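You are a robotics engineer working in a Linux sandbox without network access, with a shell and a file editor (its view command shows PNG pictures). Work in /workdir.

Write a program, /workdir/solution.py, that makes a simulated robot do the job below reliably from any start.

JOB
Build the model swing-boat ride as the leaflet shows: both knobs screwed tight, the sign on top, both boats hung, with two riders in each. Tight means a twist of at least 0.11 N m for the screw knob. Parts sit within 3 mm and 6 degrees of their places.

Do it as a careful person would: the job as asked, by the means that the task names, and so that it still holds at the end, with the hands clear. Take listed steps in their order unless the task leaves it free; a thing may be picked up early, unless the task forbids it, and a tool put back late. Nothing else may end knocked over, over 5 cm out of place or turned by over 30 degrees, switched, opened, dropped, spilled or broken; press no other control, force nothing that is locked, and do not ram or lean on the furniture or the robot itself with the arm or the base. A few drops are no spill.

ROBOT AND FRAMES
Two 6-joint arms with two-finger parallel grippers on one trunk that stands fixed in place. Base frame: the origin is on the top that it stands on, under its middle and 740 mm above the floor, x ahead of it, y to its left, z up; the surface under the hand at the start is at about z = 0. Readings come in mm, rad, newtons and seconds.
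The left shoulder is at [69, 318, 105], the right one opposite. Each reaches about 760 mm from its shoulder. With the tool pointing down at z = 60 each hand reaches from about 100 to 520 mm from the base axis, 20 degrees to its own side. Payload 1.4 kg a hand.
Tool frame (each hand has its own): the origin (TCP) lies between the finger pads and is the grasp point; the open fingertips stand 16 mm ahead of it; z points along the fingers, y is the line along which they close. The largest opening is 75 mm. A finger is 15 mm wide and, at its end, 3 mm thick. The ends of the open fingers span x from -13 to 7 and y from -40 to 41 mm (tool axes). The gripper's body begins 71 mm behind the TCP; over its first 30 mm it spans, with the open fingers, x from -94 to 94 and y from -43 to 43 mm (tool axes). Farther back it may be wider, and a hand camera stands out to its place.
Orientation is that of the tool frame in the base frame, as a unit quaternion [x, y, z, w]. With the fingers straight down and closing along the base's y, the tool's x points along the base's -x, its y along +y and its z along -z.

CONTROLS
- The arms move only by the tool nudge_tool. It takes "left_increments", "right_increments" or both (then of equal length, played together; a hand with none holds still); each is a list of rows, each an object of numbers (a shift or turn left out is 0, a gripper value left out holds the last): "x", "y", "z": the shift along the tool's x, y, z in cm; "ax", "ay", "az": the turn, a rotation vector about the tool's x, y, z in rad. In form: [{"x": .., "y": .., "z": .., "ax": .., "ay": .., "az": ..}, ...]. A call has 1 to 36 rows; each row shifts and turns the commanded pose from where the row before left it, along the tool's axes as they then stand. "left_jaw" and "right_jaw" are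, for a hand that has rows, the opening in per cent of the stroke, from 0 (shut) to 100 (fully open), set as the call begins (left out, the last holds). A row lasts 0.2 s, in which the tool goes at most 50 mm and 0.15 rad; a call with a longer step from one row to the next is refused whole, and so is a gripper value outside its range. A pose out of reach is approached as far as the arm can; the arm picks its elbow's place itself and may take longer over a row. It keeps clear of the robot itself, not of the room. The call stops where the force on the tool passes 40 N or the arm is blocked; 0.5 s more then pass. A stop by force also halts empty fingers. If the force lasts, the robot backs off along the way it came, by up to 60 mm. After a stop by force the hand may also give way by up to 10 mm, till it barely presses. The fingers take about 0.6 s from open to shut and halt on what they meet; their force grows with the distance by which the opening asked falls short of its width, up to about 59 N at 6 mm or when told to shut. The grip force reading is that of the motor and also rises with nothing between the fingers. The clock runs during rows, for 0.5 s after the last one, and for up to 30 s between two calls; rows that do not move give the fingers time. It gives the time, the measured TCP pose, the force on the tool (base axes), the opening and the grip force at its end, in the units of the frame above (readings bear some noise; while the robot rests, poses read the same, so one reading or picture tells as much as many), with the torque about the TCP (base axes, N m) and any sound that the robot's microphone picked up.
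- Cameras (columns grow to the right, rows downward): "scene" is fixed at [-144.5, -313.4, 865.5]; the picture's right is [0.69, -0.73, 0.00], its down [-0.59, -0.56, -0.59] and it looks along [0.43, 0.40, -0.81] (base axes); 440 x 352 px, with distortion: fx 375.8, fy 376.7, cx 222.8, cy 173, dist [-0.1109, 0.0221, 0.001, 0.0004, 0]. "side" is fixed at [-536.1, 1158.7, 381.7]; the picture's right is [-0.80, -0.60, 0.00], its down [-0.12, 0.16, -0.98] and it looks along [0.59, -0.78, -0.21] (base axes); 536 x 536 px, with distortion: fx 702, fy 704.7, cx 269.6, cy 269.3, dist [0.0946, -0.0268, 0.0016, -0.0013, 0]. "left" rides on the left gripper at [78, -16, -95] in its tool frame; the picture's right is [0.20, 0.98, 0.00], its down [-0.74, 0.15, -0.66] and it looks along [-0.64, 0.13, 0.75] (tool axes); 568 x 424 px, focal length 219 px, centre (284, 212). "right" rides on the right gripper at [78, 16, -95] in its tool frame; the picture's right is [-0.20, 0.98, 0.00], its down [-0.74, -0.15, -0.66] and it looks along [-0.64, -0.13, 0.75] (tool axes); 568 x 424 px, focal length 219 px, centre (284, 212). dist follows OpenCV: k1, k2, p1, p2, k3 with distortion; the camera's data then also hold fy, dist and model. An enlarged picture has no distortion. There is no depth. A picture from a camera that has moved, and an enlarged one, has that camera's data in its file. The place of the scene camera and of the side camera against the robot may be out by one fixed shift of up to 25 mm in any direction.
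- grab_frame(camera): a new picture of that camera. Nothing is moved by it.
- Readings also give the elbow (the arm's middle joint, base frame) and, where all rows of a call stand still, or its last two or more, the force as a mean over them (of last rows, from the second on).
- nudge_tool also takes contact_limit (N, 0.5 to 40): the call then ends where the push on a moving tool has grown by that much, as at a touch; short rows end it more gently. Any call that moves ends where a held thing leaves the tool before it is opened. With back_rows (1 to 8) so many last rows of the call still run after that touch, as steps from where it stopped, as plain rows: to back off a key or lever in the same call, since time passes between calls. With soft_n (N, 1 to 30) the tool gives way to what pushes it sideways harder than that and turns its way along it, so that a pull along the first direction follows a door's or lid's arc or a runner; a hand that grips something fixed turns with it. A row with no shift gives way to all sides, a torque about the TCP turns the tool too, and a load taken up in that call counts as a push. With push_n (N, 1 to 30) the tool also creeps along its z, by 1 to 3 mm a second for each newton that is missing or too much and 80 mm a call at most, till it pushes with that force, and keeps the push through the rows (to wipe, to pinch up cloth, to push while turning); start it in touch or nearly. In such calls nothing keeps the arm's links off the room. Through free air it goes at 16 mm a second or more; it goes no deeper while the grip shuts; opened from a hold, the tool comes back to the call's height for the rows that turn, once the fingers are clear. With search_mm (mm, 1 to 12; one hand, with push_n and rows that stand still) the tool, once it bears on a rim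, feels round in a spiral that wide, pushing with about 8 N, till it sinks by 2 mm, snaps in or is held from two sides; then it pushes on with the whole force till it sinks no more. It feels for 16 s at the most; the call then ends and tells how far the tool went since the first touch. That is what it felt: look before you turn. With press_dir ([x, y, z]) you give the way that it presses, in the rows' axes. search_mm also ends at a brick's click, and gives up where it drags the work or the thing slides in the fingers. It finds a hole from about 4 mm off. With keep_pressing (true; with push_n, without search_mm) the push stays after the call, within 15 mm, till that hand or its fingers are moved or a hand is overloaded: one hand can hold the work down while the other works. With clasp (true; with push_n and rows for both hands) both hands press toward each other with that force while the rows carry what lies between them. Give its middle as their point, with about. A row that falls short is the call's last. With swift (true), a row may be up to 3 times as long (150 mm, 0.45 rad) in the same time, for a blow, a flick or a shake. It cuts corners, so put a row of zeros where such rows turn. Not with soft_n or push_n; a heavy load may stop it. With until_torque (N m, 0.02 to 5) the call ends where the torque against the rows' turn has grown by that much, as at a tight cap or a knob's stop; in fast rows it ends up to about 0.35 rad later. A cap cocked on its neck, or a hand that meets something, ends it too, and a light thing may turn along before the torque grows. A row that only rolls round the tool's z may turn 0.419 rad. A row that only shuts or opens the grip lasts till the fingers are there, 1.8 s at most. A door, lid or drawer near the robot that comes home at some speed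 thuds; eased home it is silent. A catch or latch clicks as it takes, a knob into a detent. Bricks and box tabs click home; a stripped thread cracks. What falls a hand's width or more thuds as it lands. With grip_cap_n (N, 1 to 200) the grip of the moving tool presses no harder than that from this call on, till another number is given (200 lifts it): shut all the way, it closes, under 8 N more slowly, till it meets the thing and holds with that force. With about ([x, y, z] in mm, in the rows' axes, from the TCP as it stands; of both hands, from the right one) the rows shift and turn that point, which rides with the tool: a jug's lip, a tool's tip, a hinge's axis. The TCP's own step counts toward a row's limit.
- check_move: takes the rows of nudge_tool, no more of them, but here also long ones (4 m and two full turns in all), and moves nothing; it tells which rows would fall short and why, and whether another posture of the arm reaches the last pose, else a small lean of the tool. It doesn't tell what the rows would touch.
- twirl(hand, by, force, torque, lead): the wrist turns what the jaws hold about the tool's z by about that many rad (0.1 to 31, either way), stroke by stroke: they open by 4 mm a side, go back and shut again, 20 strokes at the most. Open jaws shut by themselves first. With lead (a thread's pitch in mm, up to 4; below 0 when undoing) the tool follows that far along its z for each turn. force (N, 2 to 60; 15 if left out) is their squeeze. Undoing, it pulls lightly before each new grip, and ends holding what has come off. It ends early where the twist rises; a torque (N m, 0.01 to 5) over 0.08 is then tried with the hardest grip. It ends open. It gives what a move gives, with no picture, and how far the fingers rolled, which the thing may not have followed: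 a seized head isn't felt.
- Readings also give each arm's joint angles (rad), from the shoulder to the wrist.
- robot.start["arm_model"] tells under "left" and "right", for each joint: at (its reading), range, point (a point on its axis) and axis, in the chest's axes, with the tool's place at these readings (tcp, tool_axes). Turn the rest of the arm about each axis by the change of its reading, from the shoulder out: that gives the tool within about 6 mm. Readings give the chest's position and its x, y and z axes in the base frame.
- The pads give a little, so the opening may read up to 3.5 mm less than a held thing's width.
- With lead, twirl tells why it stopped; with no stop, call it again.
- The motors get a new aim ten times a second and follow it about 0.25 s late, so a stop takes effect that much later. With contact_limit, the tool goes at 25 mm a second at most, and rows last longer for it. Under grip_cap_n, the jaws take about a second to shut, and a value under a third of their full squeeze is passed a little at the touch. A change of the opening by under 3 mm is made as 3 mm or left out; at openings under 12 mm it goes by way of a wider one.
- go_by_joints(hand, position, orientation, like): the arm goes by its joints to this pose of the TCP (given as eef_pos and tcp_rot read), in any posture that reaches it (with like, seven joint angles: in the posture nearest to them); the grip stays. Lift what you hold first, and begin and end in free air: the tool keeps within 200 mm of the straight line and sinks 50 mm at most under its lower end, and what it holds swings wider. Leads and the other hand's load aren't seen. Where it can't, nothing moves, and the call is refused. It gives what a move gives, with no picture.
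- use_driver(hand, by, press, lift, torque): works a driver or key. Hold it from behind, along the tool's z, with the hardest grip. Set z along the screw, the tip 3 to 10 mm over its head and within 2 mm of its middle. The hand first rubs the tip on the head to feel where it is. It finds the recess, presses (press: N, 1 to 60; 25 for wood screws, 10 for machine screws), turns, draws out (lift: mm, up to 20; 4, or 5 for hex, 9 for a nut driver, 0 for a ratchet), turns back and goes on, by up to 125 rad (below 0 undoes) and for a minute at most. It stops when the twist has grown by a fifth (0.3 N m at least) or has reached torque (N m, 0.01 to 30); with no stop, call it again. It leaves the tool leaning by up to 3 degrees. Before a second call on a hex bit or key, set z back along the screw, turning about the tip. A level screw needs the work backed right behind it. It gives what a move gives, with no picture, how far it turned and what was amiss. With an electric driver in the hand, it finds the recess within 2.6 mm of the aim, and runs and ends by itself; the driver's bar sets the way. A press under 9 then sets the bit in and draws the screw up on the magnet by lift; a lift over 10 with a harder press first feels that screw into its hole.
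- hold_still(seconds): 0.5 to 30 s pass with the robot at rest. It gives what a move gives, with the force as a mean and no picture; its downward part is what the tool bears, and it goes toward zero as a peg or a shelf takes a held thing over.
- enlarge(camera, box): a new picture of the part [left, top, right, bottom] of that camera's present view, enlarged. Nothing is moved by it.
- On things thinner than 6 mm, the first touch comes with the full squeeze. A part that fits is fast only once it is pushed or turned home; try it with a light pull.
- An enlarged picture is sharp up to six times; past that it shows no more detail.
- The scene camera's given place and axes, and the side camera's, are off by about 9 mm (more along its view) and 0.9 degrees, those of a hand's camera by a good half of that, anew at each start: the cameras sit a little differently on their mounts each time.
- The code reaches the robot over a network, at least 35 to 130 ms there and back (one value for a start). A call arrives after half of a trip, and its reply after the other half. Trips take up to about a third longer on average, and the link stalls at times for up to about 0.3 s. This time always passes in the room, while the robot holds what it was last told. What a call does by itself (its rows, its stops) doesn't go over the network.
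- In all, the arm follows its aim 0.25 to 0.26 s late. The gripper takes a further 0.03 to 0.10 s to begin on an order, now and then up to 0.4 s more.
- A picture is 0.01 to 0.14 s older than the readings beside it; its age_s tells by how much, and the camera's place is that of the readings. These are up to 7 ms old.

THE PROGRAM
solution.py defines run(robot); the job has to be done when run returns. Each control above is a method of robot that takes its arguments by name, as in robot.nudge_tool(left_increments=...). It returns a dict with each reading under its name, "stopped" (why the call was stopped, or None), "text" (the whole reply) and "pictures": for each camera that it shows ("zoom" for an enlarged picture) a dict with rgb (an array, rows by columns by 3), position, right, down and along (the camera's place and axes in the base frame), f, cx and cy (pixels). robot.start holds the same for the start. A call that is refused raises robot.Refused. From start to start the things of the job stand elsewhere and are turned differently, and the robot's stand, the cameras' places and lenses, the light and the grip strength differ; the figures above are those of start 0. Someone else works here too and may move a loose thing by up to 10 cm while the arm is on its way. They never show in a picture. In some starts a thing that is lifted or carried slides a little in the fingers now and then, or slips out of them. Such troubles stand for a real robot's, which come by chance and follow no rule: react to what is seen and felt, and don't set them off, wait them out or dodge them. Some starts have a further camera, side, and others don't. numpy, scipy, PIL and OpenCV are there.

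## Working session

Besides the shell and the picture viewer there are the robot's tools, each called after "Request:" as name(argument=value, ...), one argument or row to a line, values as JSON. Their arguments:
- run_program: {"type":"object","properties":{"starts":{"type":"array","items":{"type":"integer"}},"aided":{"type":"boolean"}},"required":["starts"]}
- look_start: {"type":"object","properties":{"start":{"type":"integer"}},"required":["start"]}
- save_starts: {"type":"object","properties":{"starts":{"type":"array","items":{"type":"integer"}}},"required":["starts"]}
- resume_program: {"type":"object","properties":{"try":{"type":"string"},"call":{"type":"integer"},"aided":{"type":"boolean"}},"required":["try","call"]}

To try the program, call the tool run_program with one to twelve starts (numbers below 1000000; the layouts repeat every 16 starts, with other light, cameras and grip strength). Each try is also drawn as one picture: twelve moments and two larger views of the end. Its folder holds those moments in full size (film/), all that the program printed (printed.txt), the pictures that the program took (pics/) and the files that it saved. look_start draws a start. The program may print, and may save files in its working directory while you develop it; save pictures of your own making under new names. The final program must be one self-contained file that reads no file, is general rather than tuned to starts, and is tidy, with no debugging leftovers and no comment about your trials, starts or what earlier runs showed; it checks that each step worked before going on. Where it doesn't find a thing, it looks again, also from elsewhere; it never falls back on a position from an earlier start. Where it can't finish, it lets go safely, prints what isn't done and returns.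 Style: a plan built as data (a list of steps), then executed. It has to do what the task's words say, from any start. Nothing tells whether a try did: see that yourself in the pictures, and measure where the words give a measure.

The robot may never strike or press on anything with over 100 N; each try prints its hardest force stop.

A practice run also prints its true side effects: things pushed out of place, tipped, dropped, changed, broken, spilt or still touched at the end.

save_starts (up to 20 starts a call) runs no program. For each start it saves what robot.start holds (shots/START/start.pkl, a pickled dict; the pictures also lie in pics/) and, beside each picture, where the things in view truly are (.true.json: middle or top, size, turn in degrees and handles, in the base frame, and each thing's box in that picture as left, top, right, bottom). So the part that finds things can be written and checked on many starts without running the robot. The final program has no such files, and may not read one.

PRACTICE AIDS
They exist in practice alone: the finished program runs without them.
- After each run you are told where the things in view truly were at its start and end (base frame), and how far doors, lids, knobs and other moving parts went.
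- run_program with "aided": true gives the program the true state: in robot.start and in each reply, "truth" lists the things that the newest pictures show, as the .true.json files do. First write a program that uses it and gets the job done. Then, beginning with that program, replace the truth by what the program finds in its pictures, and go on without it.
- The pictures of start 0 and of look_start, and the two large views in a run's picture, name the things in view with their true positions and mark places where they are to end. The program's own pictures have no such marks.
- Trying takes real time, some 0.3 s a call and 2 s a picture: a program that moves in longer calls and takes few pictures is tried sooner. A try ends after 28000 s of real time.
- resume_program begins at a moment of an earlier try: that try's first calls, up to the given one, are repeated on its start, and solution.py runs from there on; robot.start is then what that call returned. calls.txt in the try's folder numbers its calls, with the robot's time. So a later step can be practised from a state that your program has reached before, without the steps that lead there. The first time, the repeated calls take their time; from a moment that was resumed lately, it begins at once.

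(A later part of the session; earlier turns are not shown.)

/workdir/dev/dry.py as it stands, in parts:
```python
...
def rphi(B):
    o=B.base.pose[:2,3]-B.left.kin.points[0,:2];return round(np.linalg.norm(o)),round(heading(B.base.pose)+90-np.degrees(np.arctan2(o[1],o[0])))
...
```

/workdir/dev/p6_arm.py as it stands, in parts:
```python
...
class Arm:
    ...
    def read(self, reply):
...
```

```bash
cd /workdir/runs/068_start523; ls | head -50; grep -n "STEP\|grasp" notes.txt | head -70; tail -30 notes.txt; cat ../../dev/devlib.py
```

```text
calls.txt
ck_121_5.pkl
ck_156_6.pkl
ck_190_7.pkl
ck_23_2.pkl
ck_2_1.pkl
ck_372_8.pkl
ck_410_9.pkl
ck_42_3.pkl
ck_618_10.pkl
ck_661_11.pkl
ck_707_12.pkl
ck_749_13.pkl
ck_791_14.pkl
ck_834_15.pkl
ck_83_4.pkl
ck_878_16.pkl
d0008_0_l.jpg
d0011_0_l.jpg
d0014_0_l.jpg
d0017_0_l.jpg
d0020_0_l.jpg
d0023_0_l.jpg
d0028_0_l.jpg
d0029_0_l.jpg
d0031_0_l.jpg
d0034_0_l.jpg
d0034_1_l.jpg
d0040_0_l.jpg
d0040_1_l.jpg
d0042_0_l.jpg
d0046_0_l.jpg
d0047_0_l.jpg
d0049_0_l.jpg
d0052_0_l.jpg
d0052_1_l.jpg
d0056_0_l.jpg
d0056_1_l.jpg
d0061_0_l.jpg
d0064_0_l.jpg
d0064_1_l.jpg
d0064_2_l.jpg
d0068_0_l.jpg
d0068_1_l.jpg
d0068_2_l.jpg
d0077_0_l.jpg
d0077_1_l.jpg
d0077_2_l.jpg
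d0083_0_l.jpg
d0083_1_l.jpg
1:STEP hands 0 1
2:STEP kit 2 3
9:STEP base 23 127
10:  grasp 23 left base [319. 263.  -0.] 90 0 18.6
19:STEP right A-frame 42 160
20:  grasp 42 left frame [392. 481.  20.] 180 35 27
42:STEP left A-frame 83 212
43:  grasp 83 left frame [406. 579.  20.] 180 30 27
65:STEP cross beam 121 255
66:  grasp 121 left beam [216. 559.  34.] 180 20 18
85:STEP right knob 156 298
86:  grasp 156 left knob [280. 486.  20.] 300 25 26
103:STEP right knob 190 339
136:STEP left knob 372 588
137:  grasp 372 left knob [279. 586.  20.] 310 25 26
154:STEP left knob 410 620
195:STEP sign 618 861
196:  grasp 618 left sign [306.  -9.  20.] 0 40 6
218:STEP right boat 661 906
219:  grasp 661 left boat [408.  67.  20.] 90 30 7.6
237:STEP left boat 707 947
238:  grasp 707 left boat [414. -33.  20.] 90 40 7.6
258:STEP far rider of the right boat 749 990
259:  grasp 749 left rider [237.  74.  20.] 20 0 18
277:STEP near rider of the right boat 791 1050
278:  grasp 791 left rider [240.  18.  20.] 10 -5 18
296:STEP far rider of the left boat 834 1105
297:  grasp 834 left rider [243. -37.  20.] 20 0 18
315:STEP near rider of the left boat 878 1162
      off 834 [0.  0.4 0.5]
  accept 834 0.8 true-est [ 1.7  0.2 -0.2] tilt 0
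STEP far rider of the left boat 834 1105
  grasp 834 left rider [243. -37.  20.] 20 0 18
  check 839 rider
    840 boa100 rid86 rid85 
    841 boa100 rid88 rid89 
    844 boa100 rid91 rid89 
    846 boa100 rid95 rid80 
  width 16.3
    850 boa100 rid*88 rid78 true-est [1.5 2.5 0.3] tilt 0
  check 855 base
    856 bas82 boa88 fra80 fra68 bea91 boa86 boa81 kno70 rid*80 rid74 rid79 sig97 true-est [ 1.1 -0.8  0.7] tilt 0
    859 bas72 boa93 boa76 fra73 fra72 bea70 boa79 boa69 kno81 rid*79 rid81 rid53 rid25 sig87 true-est [ 0.8  0.3 -1. ] tilt 0
  ways 18 [(80, 17), (60, 17), (100, 17), (80, 14), (60, 14)]
    863 bas50 boa96 boa93 fra93 fra68 bea83 boa79 boa77 kno100 rid81 sig77 rid*65 true-est [ 0.8 -0.2 -0.8] tilt 18
    872 bas81 boa71 fra68 fra58 bea80 boa81 boa73 rid*72 rid66 rid69 sig96 true-est [ 0.6  0.4 -1. ] tilt 2
      off 872 [0.9 1.3 5.1]
    878 bas66 boa94 fra93 fra69 bea95 boa82 boa78 kno93 rid74 rid68 sig95 
      off 878 [0.6 1.  0.6]
  accept 878 0.74 true-est [ 0.1  0.4 -0.3] tilt 3
STEP near rider of the left boat 878 1162
  RECOVER 878
  RECOVER 879
  RECOVER 880
  RECOVER 880
  RECOVER 880
  RECOVER 880
  RECOVER 880
  RECOVER 880


# ================= dev
import pickle,sys,types,os,time
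np.set_printoptions(precision=2,suppress=True,linewidth=200)
NAMES={'ride base':('base',0),'a-frame':('frame',20),'cross beam':('beam',34),'swing boat':('boat',20),'rider doll':('rider',20),'ride sign':('sign',20),'screw knob':('knob',20),'frame board':('board',0),'boat board':('board',0)}
class Spy:
    Refused=None;log=None
    def __init__(s,r,n=0): s.r=r;s.n=n;s.start=r.start;s.Refused=r.Refused;s.truth=r.start.get('truth');s.last=s.start0=r.start
    def __getattr__(s,k):
        f=getattr(s.r,k)
        def g(**kw):
            s.n+=1;r=f(**kw)
            if s.log is not None: s.log.append((k,kw,r))
            if r.get('truth'): s.truth=r['truth']
            if 'time' in r: s.last=r
            for key in r:
                if 'sound' in key or 'reach' in key or 'heard' in key: print('   #',s.n,key,r[key])
            if r.get('stopped'): print('   #',s.n,'STOPPED',r['stopped'])
            return r
        return g
def _mod():
    m=sys.modules.get(__name__) or types.ModuleType(__name__)
    for k,v in list(globals().items()):
        if isinstance(v,type) and v.__module__==__name__: setattr(m,k,v)
    sys.modules[__name__]=m
def checkpoint(B,tag):
    _mod();r=B.robot;B.robot=None;last=getattr(B,'last',None);B.last=None;B.last_scene=None
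    pickle.dump((B,r.n),open(f'ck_{r.n}_{tag}.pkl','wb'));B.robot=r;B.last=last
def restore(robot,path):
    _mod();B,n=pickle.load(open(path,'rb'));B.robot=Spy(robot,n);B.__class__=Dev
    return B
def overlay(pic,scene,scale=1):
    im=(pic.rgb*255).clip(0,255).astype(np.uint8).copy()
    for sh,T in scene:
        P=apply(T,sh.points[outline(pic,sh,T,scene,300)[0]])
        for q in pic.project(P): cv2.circle(im,tuple((q*16).round().clip(-1e6,1e6).astype(int).tolist()),10,(0,255,255) if sh.solids[0].colour!='green' else (255,0,255),-1,cv2.LINE_AA,4)
    return im
def snap(B,arm,tag,pictures=None):
    for k,p in enumerate(B.last): cv2.imwrite(f'd{B.robot.n:04d}_{k}_{tag}.jpg',overlay(p,B.last_scene[k])[...,::-1],[1,70])
def fmt(e): return f'{e[:3]} {np.degrees(e[3:])}'
def mt(m): return ' '.join(f'{b.kind}:{v:.2f}' for b,v in m.items())
def truth(B,name): return [(t['centre'],t.get('yaw'),t.get('tilt')) for t in B.robot.truth if t['name']==name]
def true_things(st):
    tr={t['name']:t for t in st};T=lambda t:shift(*t['centre'][:2])@spin(Z,t['yaw']);FB,BB=T(tr['frame board']),T(tr['boat board'])
    L=[('board',FB),('board',BB),('base',T(tr['ride base']))]+[('frame',FB@shift(x,75,20)) for x in(70,-30)]+[('knob',FB@shift(x,-40,20)) for x in(70,-30)]+[('beam',FB@shift(0,-110,34))]
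    return L+[('boat',BB@shift(x,70,20)) for x in(-70,30)]+[('rider',BB@shift(x,-100,20)) for x in(-85,-30,25,80)]+[('sign',BB@shift(0,-35,20))]
def aligned(B,TT):
    if not B.things('base'): return TT
    P=B.things('base')[0].pose;T=[T for k,T in TT if k=='base'][0]
    if abs(wrap(np.radians(heading(P)-heading(T))))>1.6: P=P@spin(Z,180)
    return [(k,P@inverse(T)@x) for k,x in TT]
def err(kind,P,TT):
    T=min((T for k,T in TT if k==kind),key=lambda T:np.linalg.norm(T[:3,3]-P[:3,3]));a=heading(P)-heading(T)
    return '(%d,%d)'%(round(np.linalg.norm(T[:3,3]-P[:3,3])),0 if kind in('knob','rider') else round((a+180)%360-180 if kind=='boat' else (a+90)%180-90))
def note(*a): open('notes.txt','a').write(' '.join(map(str,a))+'\n')
def rel(thing,G): return fmt(gap(np.eye(4),inverse(G)@thing.pose))
def peek(B,arm,point,radius,tag):
    B.last=[B.zoom(arm.name,point,radius)];B.last_scene=[B.world.scene(arm.camera.pose)];snap(B,arm,tag)
def side(B,point,half=45,cam='side'):
    d=B.robot.start0['pictures'][cam];p=apply(inverse(camera_pose(d)),point);c=p[:2]/p[2]*d['f']+[d['cx'],d['cy']]
    r=B.robot.enlarge(camera=cam,box=[int(v) for v in np.r_[c-half,c+half]]);cv2.imwrite(f'd{B.robot.n:04d}_1_{cam}.jpg',r['pictures']['zoom']['rgb'][...,::-1])
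```

```bash
cd /workdir/dev; cat p7_plan.py p4_parts.py
```

```text
# ---------------------------------------------------------------- planning

MAST = np.linspace((0, 0, 0), (-90, 15, 300), 8), 45.0


class Setback(Exception):
    """A step did not work out; the message says how."""


# A family of grips: the point of the thing that the pads close on, `bite` mm ahead of the TCP; the tool's azimuths and
# tilts; the thing's width there, the openings for letting go and for taking; the height to come from; a merit; and
# the turn about the thing's y axis that gives the axes in which all this is told.
Hold = collections.namedtuple("Hold", "point azimuths tilts bite width release opening hover merit lying",
                              defaults=[0, 0])
ALL_ROUND, ASLANT = range(0, 360, 10), range(-40, 41, 10)
HOLDS = {
    "base": [Hold((side * 115.7, 0, 17), (90, 270), range(-20, 41, 10), 11, 18.6, 27, 29, 35) for side in SIDES],
    "frame": [Hold((0, 0, 124), (0, 180), range(-30, 51, 5), 6, 27, 40, 46, 35),
              Hold((0, 0, 124), (90, 270), range(0, 51, 5), 6, 11.6, 26, 32, 35, -1)],
    "beam": [Hold((0, 0, 0), (0, 180), range(-35, 51, 5), bite, 18, 34, 40, 30, merit)
             for bite, merit in ((8, 0), (12, -2))],
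    "awkward beam": [Hold((x, 0, 0), (0, 180), ASLANT, 12, 22 if x else 18, 36, 40, 30, -abs(x) / 50)
                     for x in (0, -SLOT_X, SLOT_X)],
    "knob": [Hold((0, 0, 15), ALL_ROUND, range(0, 46, 5), 8, 26, 38, 46, 32)],
    "sign": [Hold((0, 0, 20), (0, 180), range(-35, 56, 5), 4, 6, 26, 30, 36)],
    "boat": [Hold((0, 0, 128), (90, 270), range(-35, 66, 5), 10, 7.6, 15.5, 28, 30)],
    "hung boat": [Hold((0, y, z), (90, 270), range(-50, 66, 5), 12, 7.6, 17, 17, 18)
                  for y, z in ((0, 129), (-12, 122))],
    "fallen boat": [hold for s in SIDES for hold in (
        Hold((-s * 108, 0, 0), (0, 180), ASLANT, 11, 36, 48, 50, 40, 0, s * 90),
        Hold((-s * 87, 15.1, 0), (0, 180), ASLANT, 11, 6.2, 20, 24, 40, 0, s * 90),
        Hold((-s * 40, 0, 0), (0, 180), ASLANT, 8, 6, 20, 24, 40, 0, s * 90),
        *(Hold((-s * 10.9, y, 9), (90, 270), ASLANT, 12, DECK, 34, 38, 40, -0.5, s * 90) for y in (-20, 20)))],
    "rider": [Hold((0, 0, 14), ALL_ROUND, range(-15, 16, 5), 11, 18, 27, 38, 42)],
}


class Grip:
    """One way to hold a thing; pose is the tool's in the thing's axes."""

    def __init__(self, hold, azimuth, tilt):
        axes = spin(Y, hold.lying)
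        self.hold, self.point, self.azimuth, self.tilt = hold, apply(axes, hold.point), azimuth, tilt
        self.width, self.release, self.opening, self.hover = hold.width, hold.release, hold.opening, hold.hover
        self.pose = axes @ tool_pose(hold.point, azimuth, tilt) @ shift(z=-hold.bite)
        self.merit = hold.merit - abs(tilt) / 70


def grips_for(holds):
    return [Grip(hold, azimuth, tilt) for hold in holds for azimuth in hold.azimuths for tilt in hold.tilts]


def fallen(thing):
    return thing.kind == "boat" and lean(thing.pose) > 35


def between_balls(centres, radii, other_centres, other_radii):
    return (np.linalg.norm(centres[:, None] - other_centres, axis=2) - radii[:, None] - other_radii).min()


class Space:
    """The free room round one arm, with the things standing as they do now and the other arm as it is or parked."""

    def __init__(self, arm, other, fixtures, skip, parked):
        self.arm, self.other = arm, other.berth(other.joints_for(other.parked) if parked else other.q)
        bodies = [body for body in arm.world.bodies if body.shape and body.found and body not in skip
                  and body.carrier() in (None, None if parked else other)]
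        self.obstacles = [(body.shape, body.pose) for body in bodies] + fixtures
        self.middles = np.array([apply(T, shape.middle) for shape, T in self.obstacles])
        self.radii = np.array([shape.radius for shape, _ in self.obstacles])
        self.load = [(arm.held.shape, arm.held.local)] if arm.held and arm.held not in skip else []

    def hand_room(self, T, width, cap):
        arm = self.arm
        moving = [(finger.shape, shift(y=side * width / 2)) for finger, side in zip(arm.fingers, SIDES)]
        moving += [(arm.palm.shape, np.eye(4)), (arm.camera.shape, arm.camera.local)]
        for shape, local in moving + self.load:
            A = T @ local
            gaps = np.linalg.norm(self.middles - apply(A, shape.middle), axis=1) - self.radii - shape.radius
            for k in np.flatnonzero(gaps < cap):
                cap = apart(*self.obstacles[k], shape, A, cap)
                if cap <= 0:
                    return cap
        return cap

    def arm_room(self, q):
        """Distance of the arm from the robot's other parts and of its links from the things."""
        centres, radii = self.arm.balls(q)
        room = min(between_balls(*self.arm.berth(q), *self.other), between_balls(centres[2:], radii[2:], *MAST),
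                   between_balls(centres[-4:], radii[-4:], centres[:7], radii[:7]), 30)
        links = centres[3:-4]
        for k in np.flatnonzero(np.linalg.norm(self.middles[:, None] - links, axis=2).min(1) < self.radii + 50):
            shape, T = self.obstacles[k]
            room = min(room, shape.distance(apply(inverse(T), links), 70) - 40)
        return room

    def room(self, q, width, cap):
        if self.arm.kin.room(q) < 0.015:
            return -5.0
        cap = min(cap, self.arm_room(q))
        return cap if cap <= 0 else self.hand_room(self.arm.chain(q)[0], width, cap)

    def passable(self, a, b, width, margin):
        """Whether the straight way between two postures keeps the margin."""
        length = abs(b - a) @ self.arm.levers(a)
        done = 0.0
        while done < length:
            room = self.room(a + (b - a) * done / length, width, margin + 20)
            if room < margin:
                return False
            done += max(5.0, 1.5 * (room - margin / 2))
        return True

    def route(self, goal, width):
        """Postures that lead from the present one to the goal; two trees grow toward each other."""
        kin = self.arm.kin
        start = np.clip(self.arm.q, kin.low + 0.02, kin.high - 0.02)
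        ends = min(self.room(q, width, 25) for q in (start, goal))
        if ends <= 0:
            raise Setback(f"the {self.arm.name} arm has no room")
        random = np.random.default_rng(0)
        for margin in (min(14.0, 0.8 * ends), min(7.0, 0.6 * ends)):
            trees = [[start]], [[goal]]
            if self.passable(start, goal, width, margin):
                return [goal]
            for trial in range(250):
                own, other = trees[trial % 2], trees[1 - trial % 2]
                path = own[random.integers(len(own))]
                T = self.arm.chain(path[-1])[0]
                step = random.normal([0, 0, 60], [45, 45, 40]) * random.uniform(0.4, 1.6)
                q = self.arm.joints_for(pose(step) @ T @ spin(Y, -random.uniform(-10, 25)))
                if q is None:
                    continue
                q = np.clip(q, kin.low + 0.06, kin.high - 0.06)
                if self.room(q, width, margin + 1) < margin or not self.passable(path[-1], q, width, margin):
                    continue
                own.append(path + [q])
                for meeting in sorted(other, key=lambda p: -self.arm.chain(p[-1])[0][2, 3])[:2]:
                    if self.passable(q, meeting[-1], width, margin):
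                        whole = own[-1] + meeting[::-1]
                        return self.shortened(whole[::-1] if trial % 2 else whole, width, margin)[1:]
        raise Setback(f"the {self.arm.name} arm finds no free way")

    def shortened(self, path, width, margin):
        for skip in range(len(path) - 2, 0, -1):
            if self.passable(path[skip - 1], path[skip + 1], width, margin):
                del path[skip]
        return path

    def merit(self, poses, widths, least):
        """How good a series of tool poses is by its room, or None where one can't be taken."""
        postures = [self.arm.joints_for(T) for T in poses]
        joint_room = min(self.arm.kin.room(q) for q in postures)
        if joint_room < 0.05 * least:
            return None
        room = 8.0
        for q, width in zip(postures, widths):
            room = self.room(q, width, room)
            if room < least:
                return None
        stretch = max(0.0, 0.9 - min(q[2] for q in postures))
        return np.log(room) + np.log(min(joint_room, 0.22)) / 2 - stretch


# ---------------------------------------------------------------- the kit and the gripper (mm)

BASE_TOP, BOARD_TOP = 22.0, 20.0
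SLOT_X, TENON_DEPTH = 100.0, 14.0
SHOULDER, STUD_TOP, PITCH, BEAM_HALF = 135.0, 156.0, 1.0, 6.0
TAB_DEPTH, HANGER_X, PIVOT = 11.0, 50.0, 107.0
DECK, SEAT_Y, SEAT_DEPTH, RIDER_RADIUS = 21.8, 29.0, 12.0, 8.8
BEAM_AXIS = BASE_TOP + SHOULDER + BEAM_HALF
SIDES = (-1, 1)
LYING = shift(z=17.7) @ spin(Y, 96)


def mirrored(half_outline):
    return [(side * a, up) for side in SIDES for a, up in half_outline]


def kit_shapes():
    frame = [slab(mirrored([(56.3, 0), (52, 11.8)]), 0, 5.8, "red"),
             slab(mirrored([(14.3, 112), (11.8, SHOULDER)]), 0, 5.8, "red"),
             box((-5.8, 5.8), (-30, 30), (-TENON_DEPTH, 0), "tenon"),
             box((-3.7, 3.7), (-26, 26), (56.3, 64), "yellow"),
             lathe([(3, SHOULDER), (3, STUD_TOP - 1), (2, STUD_TOP)], "brass", count=12)]
    frame += [slab([(s * 52, 11.8), (s * 40.5, 11.8), (s * 2.8, 112), (s * 14.3, 112)], 0, 5.8, "red") for s in SIDES]
    beam = [box((-20, 20), (-9, 9), (-BEAM_HALF, BEAM_HALF), "yellow")]
    beam += [box((s * 88.2, s * 112), (-11, 11), (-BEAM_HALF, BEAM_HALF), "yellow") for s in SIDES]
    beam += [lathe([(5, s * 20), (5, s * 88.2)], "yellow", 0) for s in SIDES]
    beam += [lathe([(7.8, s * x - 0.9), (7.8, s * x + 0.9)], "green", 0) for s in SIDES for x in (41.2, 59.2)]
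    boat = [slab(mirrored([(28.2, 0), (43.9, 9), (49.1, DECK)]), 0, 14.8, "orange")]
    boat += [slab([(s * 43, DECK), (s * 49.1, DECK), (s * 51.8, 28.5)], 0, 14.8, "orange") for s in SIDES]
    boat += [slab(piece, 0, 3.8, "white") for piece in (
        [(-3, DECK), (3, DECK), (3, 48.7), (-3, 51.2)], [(3, 48.7), (-3, 51.2), (12, 71), (18.2, 69)],
        [(12, 71), (18.2, 69), (18.2, 103.5), (12, 103.5)],
        [(18.2, 103.5), (12, 103.5), (0, 117.2), (0, 135.4), (12.1, 131.4)],
        [(-17.9, 103.5), (-11, 103.5), (0, 117.2), (0, 135.4), (-12.1, 131.4)])]
    knob = [lathe([(12.9, 6.7), (13.1, 11.4), (13.1, 20.3), (10.1, 24.8)], "blue"),
            lathe([(10.1, 24.8), (5.5, 27.4), (1, 28.4)], "yellow"), lathe([(9, 0), (9, 6.7)], "brass")]
    rider = [lathe([(8.8, 0), (8.8, 12.2)], "blue"), lathe([(8.8, 12.2), (8.8, 14.2)], "belt"),
             lathe([(8.8, 14.2), (8.8, 19.4), (3.6, 23.5)], "blue"), lathe([(4, 23.5), (7, 28), (7, 33)], "skin"),
             lathe([(7.5, 33), (7.5, 36), (4, 38.5), (1, 39)], "dark")]
    sign = [slab(mirrored([(34, 0), (34, 26), (17.9, 32.9)]) + [(0, 36)], 1, 3, "white"),
            box((-12, 12), (-3, 3), (-TAB_DEPTH, 0), "tenon")]
    return {
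        "board": Shape([box((-120, 120), (-140, 140), (0, BOARD_TOP), "wood")]),
        "base": Shape([box((-125, 125), (-65, 65), (0, BASE_TOP), "lawn")],
                      [(0, oblong(6.35, 30.5) + [s * SLOT_X, 0], BASE_TOP) for s in SIDES]),
        "frame": Shape(frame),
        "beam": Shape(beam, [(0, oblong(12.6, 3.6), BEAM_HALF)]
                      + [(k + 1, circle(3.7, 16) + [s * SLOT_X, 0], BEAM_HALF) for k, s in enumerate(SIDES)]),
        "boat": Shape(boat, [(0, circle(9.5) + [0, s * SEAT_Y], DECK) for s in SIDES]),
        "knob": Shape(knob), "rider": Shape(rider), "sign": Shape(sign),
    }


def finger_shape(side):
    """One finger, its pad at y = 0. A cut gives z, then x, inner y and outer y at its two edges."""
    cuts = [(15.8, -3.9, 0, 2, 6.1, 0, 2.7), (12, -8.4, 0, 4.4, 6.4, -0.2, 3.5),
            (-10.6, -28.2, 0.7, 6.1, 6.4, 0.6, 7.4), (-23.7, -42, 1.6, 10.1, 6.7, 1.4, 12.4),
            (-46.6, -77.4, 5, 14, 6.8, 2.7, 21.9), (-55, -95, 5, 28, 7, 3, 27), (-62, -95, 5, 28, 7, 3, 27)]
    rings = [[(x, side * y, cut[0]) for x, *ys in (cut[1:4], cut[4:]) for y in ys] for cut in cuts]
    return Shape([Solid(a + b, "finger" if a[0][2] > -40 else "steel") for a, b in zip(rings, rings[1:])], spacing=2)


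def palm_shape():
    motor = Solid([(x - 44.5, y, z) for x, y in circle(33, 12) for z in (-87, -200)], "steel")
    return Shape([box((-94, 8), (-45, 45), (-90, -60), "steel"), motor,
                  box((-20, 65), (-25, 25), (-134, -112), "steel")], spacing=8)


def camera_shape():
    return Shape([box((-20, 20), (-20, 20), (-34, -1), "steel")], spacing=8)
```

```bash
cd /workdir/dev; cat p6_arm.py p8_act.py; cat dry.py | head -80; cat dryall.sh
```

```text
# ---------------------------------------------------------------- the arms

STROKE = 75.0
OFFSET_DOUBT = np.radians([2.5, 0.6, 0.7, 2.5, 1.3, 1.4])
SLACK = np.radians([0.14, 0.03, 0.0, 0.03, 0.075, 0.055])
SAG = np.radians([0, 0.2, -0.05, 0.33, 0.7, 0]) / 100
FRICTION = np.radians([0.27, 0.6, 0.5, 0.5, 0.4, 0.37])
STIFFNESS = 1000 * np.array([80, 80, 80, 12, 10, 10])
GRIPPER_MIDDLE = (-40, 0, -90)
ELBOW_LIMIT = np.radians(152)
PARKED = {"left": (80, 280, 250, 30), "right": (-60, 300, 250, 30)}
ROW_KEYS = ("x", "y", "z", "ax", "ay", "az")


class Arm:
    """An arm's readings, its last command, and where its tool truly is by the errors learnt from pictures."""

    def __init__(self, world, name, start):
        self.world, self.name = world, name
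        self.kin = Kinematics(start["arm_model"][name], start["chest position"])
        self.kin.high[2] = min(self.kin.high[2], ELBOW_LIMIT)
        self.mount = Body(world, "mount", None, None, pose(self.kin.points[0]), spread(10, 6, 4, 0.4, 1.2))
        self.offsets, self.stray = world.grow(OFFSET_DOUBT), world.grow(np.zeros(6))
        self.q, self.slack, self.band = None, np.zeros(6), FRICTION
        self.cache, self.viewed, self.held, self.grip = (None, None), np.eye(4), None, None
        self.fingers = [Body(world, "finger", finger_shape(side), self, np.eye(4), spread()) for side in SIDES]
        self.read(start)
        self.command = self.aim = self.q
        lens = start["pictures"][name]
        mounted = inverse(self.kin.forward(self.q)[0]) @ camera_pose(lens)
        self.camera = Body(world, "camera", camera_shape(), self, mounted, spread(4, 4, 9, 0.6, 0.6, 0.6))
        self.camera.gains = np.ones(3)
        self.lens = Picture(lens, self.camera)
        self.palm = Body(world, "palm", palm_shape(), self, np.eye(4), spread())
        self.parked = self.posted(*PARKED[name])

    def read(self, reply):
        T = pose(reply[self.name + "_eef_pos"], Rotation.from_quat(reply[self.name + "_tcp_rot"]).as_matrix())
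        q = self.kin.solve(T)
        if q is None:
            q = np.array(reply[self.name + "_joint angles"])[JOINTS]
        if self.q is not None and abs(q - self.q).max() > 0.002:
            self.slack = np.clip(self.slack - (q - self.q), -SLACK, SLACK)
            self.forget(0.08, min(0.9, np.exp(-4 * abs(q - self.q).max())))
        self.q, self.width = q, reply[self.name + "_gripper_width"]
        for finger, side in zip(self.fingers, SIDES):
            finger.local = shift(y=side * self.width / 2)

    @contextlib.contextmanager
    def supposing(self, q):
        """Within this, the arm counts as standing in another posture."""
        actual, self.q = self.q, q
        try:
            yield
        finally:
            self.q = actual

    def forget(self, degrees, kept=0.0):
        """Lets the joints' passing errors fade; new ones of this size take their place."""
        world, slots = self.world, self.stray
        world.state[slots] *= kept
        world.doubt[slots, :] *= kept
        world.doubt[:, slots] *= kept
        world.doubt[slots, slots] += np.eye(6) * np.radians(degrees) ** 2 * (1 - kept ** 2)

    def error(self, q):
        """True less read joint angles, leaving out what passes."""
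        return self.world.state[self.offsets] - SAG * self.kin.jacobian(q, None, GRIPPER_MIDDLE)[2]

    def frames(self):
        errors = self.world.state[self.mount.slots.start:self.stray.stop]
        key = self.q.tobytes() + errors.tobytes() + self.mount.local.tobytes()
        if self.cache[0] != key:
            self.cache = key, self.chain(self.q, self.slack + self.world.state[self.stray])
        return self.cache[1]

    def chain(self, q, passing=0.0):
        """True tool pose, joint axes and joint points at these readings."""
        T, axes, points = self.kin.forward(q + self.error(q) + passing)
        M = self.mount.pose @ shift(*-self.kin.points[0])
        return M @ T, axes @ M[:3, :3].T, apply(M, points)

    @property
    def pose(self):
        return self.frames()[0]

    def motions(self):
        _, axes, points = self.frames()
        G = self.mount.motions()
        G[:, self.offsets] = G[:, self.stray] = np.vstack([np.cross(points, axes).T, axes.T])
        return G

    def carrier(self):
        return self

    def joints_for(self, T):
        """Readings at which the tool truly stands at T; None out of reach."""
        q = self.kin.solve(pose(self.kin.points[0]) @ inverse(self.mount.pose) @ T)
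        return None if q is None else q - self.error(q)

    def joints_near(self, T):
        """The same for a pose close by, where the errors just seen still hold."""
        there, here = self.joints_for(T), self.joints_for(self.pose)
        if there is None or here is None:
            raise Setback(f"the {self.name} arm is out of reach")
        return self.q + there - here

    def lead(self, force, point):
        """How far the command has to lead the soft joints for a point riding on the tool to push with this force."""
        return force @ self.kin.jacobian(self.q, None, apply(inverse(self.pose), point))[:3] / STIFFNESS

    def rows(self, commands):
        """Rows of nudge_tool that lead the command through these joint angles."""
        rows = []
        for q in np.clip(commands, self.kin.low + 0.012, self.kin.high - 0.012):
            A, B = self.kin.forward(self.command)[0], self.kin.forward(q)[0]
            way, self.command = gap(A, B), q
            count = int(max(np.linalg.norm(way[:3]) / 48, np.linalg.norm(way[3:]) / 0.145)) + 1
            for k in range(count):
                step = inverse(between(A, B, k / count)) @ between(A, B, (k + 1) / count)
                rows.append(dict(zip(ROW_KEYS, np.r_[step[:3, 3] / 10, turn_of(step)].tolist())))
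        return rows

    def balls(self, q):
        """Centres and radii of balls that cover the arm (first rows) and the gripper (last four)."""
        T, axes, points = self.kin.forward(q)
        joints = np.vstack([points[0] * [1, 1, 0], points[1:4], apply(T, self.kin.wrist)])
        links = [np.linspace(a, b, count, endpoint=False) for a, b, count in zip(joints, joints[1:], (2, 6, 6, 2))]
        gripper = apply(T, [(-44, 0, -150), (-44, 0, -80), (-8, 0, -18), (88, 0, -112)])
        return np.vstack([*links, joints[-1] - 65 * axes[4], gripper]), np.r_[50, 50, [36] * 15, 38, 76, 64, 36]

    def berth(self, q):
        """Those balls, and two for the wrist's and the elbow's motors, as wide as the robot keeps its arms apart."""
        T, axes, points = self.kin.forward(q)
        forearm = unit(points[3] - points[2])
        motors = apply(T, self.kin.wrist) + 60 * axes[4], points[2] + 40 * forearm + 60 * np.cross(forearm, axes[1])
        return np.vstack([self.balls(q)[0], *motors]), np.r_[50, 50, [55] * 6, [66] * 8, 42, 65, 84, 60, 40, 62, 88]

    def posted(self, azimuth, radius, height, tilt, roll=0):
        """A tool pose given round the arm's own base."""
        foot = pose(self.kin.points[0] * [1, 1, 0]) @ spin(Z, azimuth)
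        return foot @ tool_pose((radius, 0, height), 0, tilt) @ spin(Z, roll)

    def levers(self, q):
        """About how far (mm) the hand goes for a radian of each joint."""
        return np.linalg.norm(self.kin.jacobian(q)[:3], axis=0) * 0.6 + 60


# ---------------------------------------------------------------- moving and looking

FULL_GRIP = 200
STANDING = spread(1, 1, 0.05, 0.02, 0.02, 1)


class Hands:
    """The robot's controls, wrapped so that every reply and picture goes into the world's state."""

    def __init__(self, robot):
        self.robot, self.world, self.shapes = robot, World(), kit_shapes()
        self.left, self.right = self.arms = [Arm(self.world, name, robot.start) for name in ("left", "right")]
        for kind, count in KIT.items():
            for _ in range(count):
                Body(self.world, kind, self.shapes[kind], None, np.eye(4), spread()).found = False
        self.elbow_room, self.surveyed = 15, False
        self.base = next(body for body in self.world.bodies if body.kind == "base")
        self.fixtures = [(Shape([box((-400, 900), (-1100, 1100), (-50, 0), "")], spacing=300), np.eye(4))]

    def things(self, *kinds):
        return [body for body in self.world.bodies if body.found and body.kind in (kinds or self.shapes)]

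    def missing(self):
        return [body for body in self.world.bodies if not body.found]

    def other(self, arm):
        return self.arms[arm is self.arms[0]]

    def space(self, arm, skip=(), parked=False):
        return Space(arm, self.other(arm), self.fixtures, skip, parked)

    def call(self, control, **arguments):
        try:
            reply = getattr(self.robot, control)(**arguments)
        except self.robot.Refused as refusal:
            for arm in self.arms:
                arm.command = arm.aim = arm.q
            raise Setback(f"a move was refused: {refusal}") from refusal
        for arm in self.arms:
            arm.read(reply)
        return reply

    def send(self, arm, commands, **options):
        """Leads the arm's command through these joint angles, a row each."""
        rows = arm.rows(commands)
        for first in range(0, len(rows), 36):
            reply = self.call("nudge_tool", **{arm.name + "_increments": rows[first:first + 36]}, **options)
            if reply["stopped"] or any("out of reach" in key for key in reply):
                arm.command = arm.aim = arm.q
                self.elbow_room = min(self.elbow_room + 20 * ("other arm" in reply["text"]), 52)
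                raise Setback(f"the {arm.name} arm stopped: {reply['stopped'] or 'out of reach'}")
        arm.aim = arm.q

    def follow(self, arm, postures, pace=30.0, free=True):
        """Goes through the postures at about `pace` mm a row; each joint's command leads by its friction."""
        commands, here, aim = [], arm.q, arm.q if free else arm.aim
        for q in postures:
            rates = [arm.kin.jacobian(p) @ (q - aim) for p in (aim, q, (aim + q) / 2)]
            far = max(max(np.linalg.norm(rate[:3]), 300 * np.linalg.norm(rate[3:])) for rate in rates)
            step = q - here
            way = np.sign(step) * (abs(step) > 0.001)
            commands += list(np.linspace(aim, q, int(far / pace) + 2)[1:] + way * arm.band)
            here = aim = q
        self.send(arm, commands)
        arm.aim, short = aim, (arm.command - way * arm.band - arm.q) * (abs(step) > 0.002)
        if free and abs(short).max() > 0.03:
            arm.command = arm.command - short
        elif free:
            arm.command = arm.command - 0.4 * short
            arm.band = np.clip(arm.band + 0.1 * short * way * (abs(step) > 0.01), 0.3 * FRICTION, 2 * FRICTION)

    def glide(self, arm, T, pace=6.0, free=True):
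        """Takes the tool straight to a pose nearby."""
        start, step = arm.pose, gap(arm.pose, T)
        count = int(max(np.linalg.norm(step[:3]) / 15, np.linalg.norm(step[3:]) / 0.1)) + 1
        self.follow(arm, [arm.joints_near(between(start, T, (k + 1) / count)) for k in range(count)], pace, free)

    def between_arms(self, arm, q):
        """The room left between the two arms if this one takes a posture."""
        other = self.other(arm)
        return between_balls(*arm.berth(q), *other.berth(other.q))

    def separate(self):
        """Where the arms stand too close together, draws one of them back the way that parts them best."""
        ways = [50 * unit(np.array(way)) for way in itertools.product((-1, 0, 1), repeat=3) if any(way)]
        for passed_over in (0, 0, 1, 2, 4, 8):
            if self.between_arms(self.left, self.left.q) > 5:
                return
            moves = [(arm, arm.joints_for(pose(way) @ arm.pose)) for arm in self.arms for way in ways]
            moves = sorted((move for move in moves if move[1] is not None), key=lambda move: -self.between_arms(*move))
            free = ((arm, q) for arm, q in moves if self.space(arm, parked=True).passable(arm.q, q, arm.width, 2))
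            for arm, q in itertools.islice(free, passed_over, passed_over + 1):
                with contextlib.suppress(Setback):
                    self.follow(arm, [q], 12)

    def travel(self, arm, T):
        self.separate()
        goal = arm.joints_for(T)
        if arm.kin.room(goal) < 0.015:
            raise Setback(f"the {arm.name} arm can't reach there")
        route = self.space(arm).route(goal, arm.width)
        before = ([arm.q] + route)[-2]
        near = 45 / max(abs(goal - before) @ arm.levers(goal), 45)
        if near < 1 or len(route) > 1:
            self.follow(arm, route[:-1] + [goal + (before - goal) * min(near, 0.9)])
        self.follow(arm, [goal], 12)

    def jaw(self, arm, opening, cap=FULL_GRIP):
        per_cent = float(np.clip(100 * opening / STROKE, 0, 100))
        self.send(arm, [arm.command], grip_cap_n=cap, **{arm.name + "_jaw": per_cent})

    def view(self, arm):
        arm.viewed = arm.pose
        return Picture(self.robot.grab_frame(camera=arm.name)["pictures"][arm.name], arm.camera)

    def zoom(self, arm, point, radius):
        """An enlarged picture of a ball round a point."""
        seen, size = apply(inverse(arm.camera.pose), point), arm.lens.size
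        half = size / size[1] * np.clip(radius * arm.lens.f / max(seen[2], 40), size[1] / 12, 150)
        middle = np.clip(arm.lens.project(seen), half, size - half)
        frame = np.r_[middle - half, middle + half].round().astype(int).tolist()
        return Picture(self.robot.enlarge(camera=arm.name, box=frame)["pictures"]["zoom"], arm.camera)

    def study(self, pictures, extra=()):
        """Updates the world from pictures; gives how well each thing in view matched."""
        return self.world.fit(pictures, self.things() + list(extra))
# offline dry run: perfect perception, no physics
exec(open('/workdir/dev/ld.py').read())
import json,time
def layout(n):
    tr={}
    for f in glob.glob(f'/workdir/shots/{n}/pics/*.true.json'):
        for t in json.load(open(f))['things']: tr[t['name']]=t
    return true_things(list(tr.values()))
OFF=float(os.environ.get('OFF',0))
class R:
    def __init__(s,n): s.start=pickle.load(open(f'/workdir/shots/{n}/start.pkl','rb'))
class Dry(Builder):
    def __init__(s,n,jit=None):
        super().__init__(R(n));s.log=[];s.calls=0
        L=layout(n)
        for k,T in L:
            b=next(b for b in s.missing() if b.kind==k);b.found=True;b.sightings=2;b.put(None,T,spread())
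        for a in s.arms: a.q=a.command=a.aim=a.joints_for(a.posted(*PARKED[a.name]))
        far=max(apply(b.pose,b.shape.corners)[:,0].max() for b in s.things('board'))
        s.fixtures.append((Shape([box((0,100),(-180,600),(0,300),'')],spacing=100),shift(far+10)@spin(Y,25)))
    def follow(s,arm,postures,pace=30,free=True):
        s.calls+=1
        for q in postures:
            if arm.kin.room(q)<0.01: s.log.append(f'!limit{np.argmin(np.minimum(q-arm.kin.low,arm.kin.high-q))+1}')
        arm.q=arm.command=arm.aim=postures[-1]
    def send(s,*a,**k): s.calls+=1
    def jaw(s,arm,o,cap=0):
        s.calls+=1;arm.width=o if o else s.want
        for f,sd in zip(arm.fingers,SIDES): f.local=shift(y=sd*arm.width/2)
    def grasp(s,arm,thing,grip):
        s.want=grip.width-1;s.log.append(f'{arm.name[0].upper()}{thing.kind[:3]}/t{grip.tilt}'+('w' if grip.width==11.6 else '')+(str(thing.pose[:2,3].round()) if thing.kind in('boat',) else ''));super().grasp(arm,thing,grip)
    def park(s,arm): s.log.append('park'+arm.name[0]);super().park(arm)
    def view(s,arm): s.calls+=1
    def scan(s,*a): return {}
    def look(s,*a,**k): s.calls+=2;return {b:1 for b in s.things()}
    def stir(s,*a): pass
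    def centre(s,st):
        b=s.fitted[st.name];b.local=b.local@shift(OFF);super().centre(st)
    def trace(s,*a): pass
    def post(s,poses,point,r):
        q=s.right.q;super().post(poses,point,r)
        with s.left.supposing(s.left.joints_near(poses[0])):
            e=np.vstack([apply(b.pose,b.shape.points) for b in s.things()]);e=e[np.linalg.norm(e-point,axis=1)<r][::5]
            s.log.append(('*' if s.right.q is not q else '')+'o%.1f'%(s.sight(s.right,e).mean()))
    def screw_old(s,arm,place):
        hold=inverse(arm.held.local);sp=s.space(arm,[arm.held])
        free=lambda a:all(sp.merit([place()@shift(z=z)@spin(Z,a)@hold],[38],.8) is not None for z in(0,7))
        s.log.append('sw%d'%sum(5*len(list(itertools.takewhile(free,range(5*sd,130*sd,5*sd)))) for sd in(1,-1)))
        s.carry(arm,place());s.let_go(arm,s.base,place(),spread())
    def fit_knob(s,arm,place,b): s.carry(arm,place()@shift(z=6.5));s.let_go(arm,s.base,place()@shift(z=6.5),spread())
    def tighten(s,st):
        k=s.fitted[st.name];w=Screwing(s,s.left,k,lambda:s.base.pose@st.place);s.log.append(f"sw{w.first-w.last}t{w.grip.tilt}")
        P=[w.at(a,u) for a in range(w.last,w.first+1,10) for u in(0,32)];s.make_way(s.left,P);s.travel(s.left,w.at(w.angle,32));s.post(P,w.place()[:3,3],60);s.glide(s.left,w.at(w.angle));w.sweep(w.last,True);k.put(s.base,w.place(),spread());s.glide(s.left,w.at(w.angle,32));K=pose(w.place()[:3,3]);s.base.put(None,K@spin(Z,-5.5)@inverse(K)@s.base.pose,spread())
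def rphi(B):
    o=B.base.pose[:2,3]-B.left.kin.points[0,:2];return round(np.linalg.norm(o)),round(heading(B.base.pose)+90-np.degrees(np.arctan2(o[1],o[0])))
if __name__=='__main__':
  for n in map(int,sys.argv[1:]):
    t0=time.time();B=Dry(n);P=B.base.pose;a=rphi(B)
    for st in PLAN[2:]:
        try: getattr(B,st.action)(st)
        except Setback as e:
          if os.environ.get('TB'): import traceback;traceback.print_exc();print([a.q.round(2) for a in B.arms],B.left.pose[:3,3],between_balls(*B.left.balls(B.left.q),*B.right.balls(B.right.q)))
          B.log.append(f'FAIL {st.name}: {e}');break
        B.log.append('|')
    g=gap(P,B.base.pose);print(n,a,rphi(B),'moved',round(np.linalg.norm(g[:3])),round(np.degrees(g[5])),' '.join(B.log),B.calls,round(time.time()-t0),flush=True)
cd /workdir/dev
(OMP_NUM_THREADS=1 python3 dry.py 0 1 2 3 4 5 6 7 > /tmp/d1 2>&1 &  OMP_NUM_THREADS=1 python3 dry.py 8 9 10 11 12 13 14 15 >/tmp/d2 2>&1; wait); cat /tmp/d1 /tmp/d2 | sed 's/ | / /g' | awk '{s="";for(i=1;i<=NF;i++) if($i!~/^\*?o[0-9]/ && $i!~/^L(fra|bea|kno|sig|bas)/ && $i!~/^park/) s=s" "$i; print s}' | sed 's/\[[^]]*\]//g' | cut -c1-230
```

```bash
cd /workdir/dev; cat ld.py; cat > n1.py <<'E'
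exec(open('/workdir/dev/dry.py').read().split("if __name__")[0])
exec(open('/workdir/dev/devrun.py').read())
import glob
def load(p):
    B,n=pickle.load(open(p,'rb'));return B
if __name__=='__main__':
  for d in sorted(glob.glob('/workdir/runs/06[28]_*')):
    out=[]
    for tag in (2,3,8,10,16):
        f=glob.glob(f'{d}/ck_*_{tag}.pkl')
        if f: B=load(f[0]);out.append(rphi(B))
    print(d[-12:],out,np.degrees(B.world.state[B.left.offsets]).round(1))
E
python3 n1.py
```

```text
import sys,types,pickle,glob,os
_src=''.join(open(f).read() for f in sorted(glob.glob('/workdir/dev/p[0-9]*_*.py'),key=lambda f:os.path.basename(f).split('_')[0]))+open("/workdir/dev/devlib.py").read()+open("/workdir/dev/devrun.py").read()
open('/tmp/lib.py','w').write(_src)
m=types.ModuleType('<run_path>');sys.modules['<run_path>']=m;exec(compile(_src,'/tmp/lib.py','exec'),m.__dict__)
globals().update({k:v for k,v in m.__dict__.items() if not k.startswith('__')})
def ck(p): return pickle.load(open(glob.glob('/workdir/runs/'+p)[0],'rb'))[0]
062_start298 [(264, 23), (268, 58), (275, 50), (264, 44), (263, 44)] [1.1 0.2 0.4 3.3 1.4 1.7]
062_start299 [(275, 8), (273, 59), (278, 51), (270, 46), (270, 46)] [1.2 0.1 0.3 0.1 0.2 3.1]
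062_start300 [(317, 25), (286, 57), (291, 51), (283, 47), (286, 46)] [-0.4  0.4  0.5  0.6 -0.  -0.4]
062_start301 [(226, -1), (242, 58), (244, 52), (234, 48), (234, 48)] [-0.5  0.4  0.7 -1.4 -0.9 -1.1]
062_start302 [(280, 30), (276, 56), (282, 50), (274, 44), (273, 44)] [-0.   0.1  0.7  3.7 -0.   0.2]
062_start303 [(300, 76), (287, 61), (286, 55), (277, 51), (279, 51)] [ 4.8  0.2 -0.1  0.1  2.   1.5]
062_start304 [(325, 34), (287, 58), (284, 51), (279, 47), (278, 47)] [ 1.5  0.2  0.2 -2.7  0.6 -0.8]
062_start305 [(210, 18), (219, 55), (219, 48), (211, 42), (212, 42)] [-0.3  0.2  0.6  3.  -0.8  2. ]
062_start306 [(357, 39), (298, 60), (300, 53), (289, 47), (289, 47)] [ 1.6 -0.1 -0.1  2.5 -3.   0.5]
062_start307 [(306, 24), (271, 57), (274, 51), (269, 45), (268, 46)] [-0.9 -0.3  0.5 -2.2 -2.7 -2.3]
062_start308 [(266, 28), (269, 58), (281, 45), (273, 40), (274, 40)] [4.2 0.1 0.5 3.4 1.5 2.4]
062_start309 [(221, 6), (250, 59), (250, 51), (244, 45), (245, 45)] [ 2.9 -0.2  0.6  2.6  1.7 -0.4]
068_start512 [(318, 34), (286, 58), (284, 55), (278, 52), (276, 52)] [ 1.4  0.2  0.2 -2.7  0.6 -0.7]
068_start513 [(200, 17), (217, 55), (216, 50), (210, 47), (210, 47)] [-2.5  0.2  0.7  3.  -0.8  1.9]
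068_start514 [(341, 43), (295, 58), (296, 52), (290, 50), (298, 49)] [-2.4 -0.1 -0.1  2.5 -3.   0.6]
068_start515 [(284, 25), (278, 58), (280, 57), (274, 54), (276, 53)] [-4.2 -0.5  0.5 -2.2 -2.7 -2.5]
068_start516 [(253, 30), (269, 59), (271, 49), (263, 44), (264, 44)] [-0.5  0.1  0.4  3.5  1.5  2. ]
068_start517 [(249, 0), (271, 58), (271, 55), (264, 50), (263, 50)] [ 1.9 -0.1  0.6  2.7  1.7 -0.4]
068_start518 [(254, 16), (267, 57), (277, 51), (273, 49), (273, 49)] [-0.7  0.2 -0.5  0.3 -1.1 -0.3]
068_start519 [(261, 24), (276, 58), (281, 54), (270, 45), (270, 45)] [ 1.5 -0.2  0.2 -3.8 -0.7 -6.2]
068_start520 [(209, 34), (265, 58), (269, 53), (264, 51), (263, 51)] [ 0.8  0.1  0.3 -3.6  1.1 -3.1]
068_start521 [(263, 34), (269, 56), (277, 49), (269, 42), (268, 42)] [-0.4  0.3  0.5 -1.4 -0.2 -0.8]
068_start522 [(252, 23), (261, 58), (269, 51), (263, 48), (265, 48)] [-1.9  0.1  0.4  3.3  1.3  1.5]
068_start523 [(262, 8), (267, 57), (276, 45), (265, 40), (265, 40)] [-1.2  0.1  0.4  0.   0.2  3.1]
```

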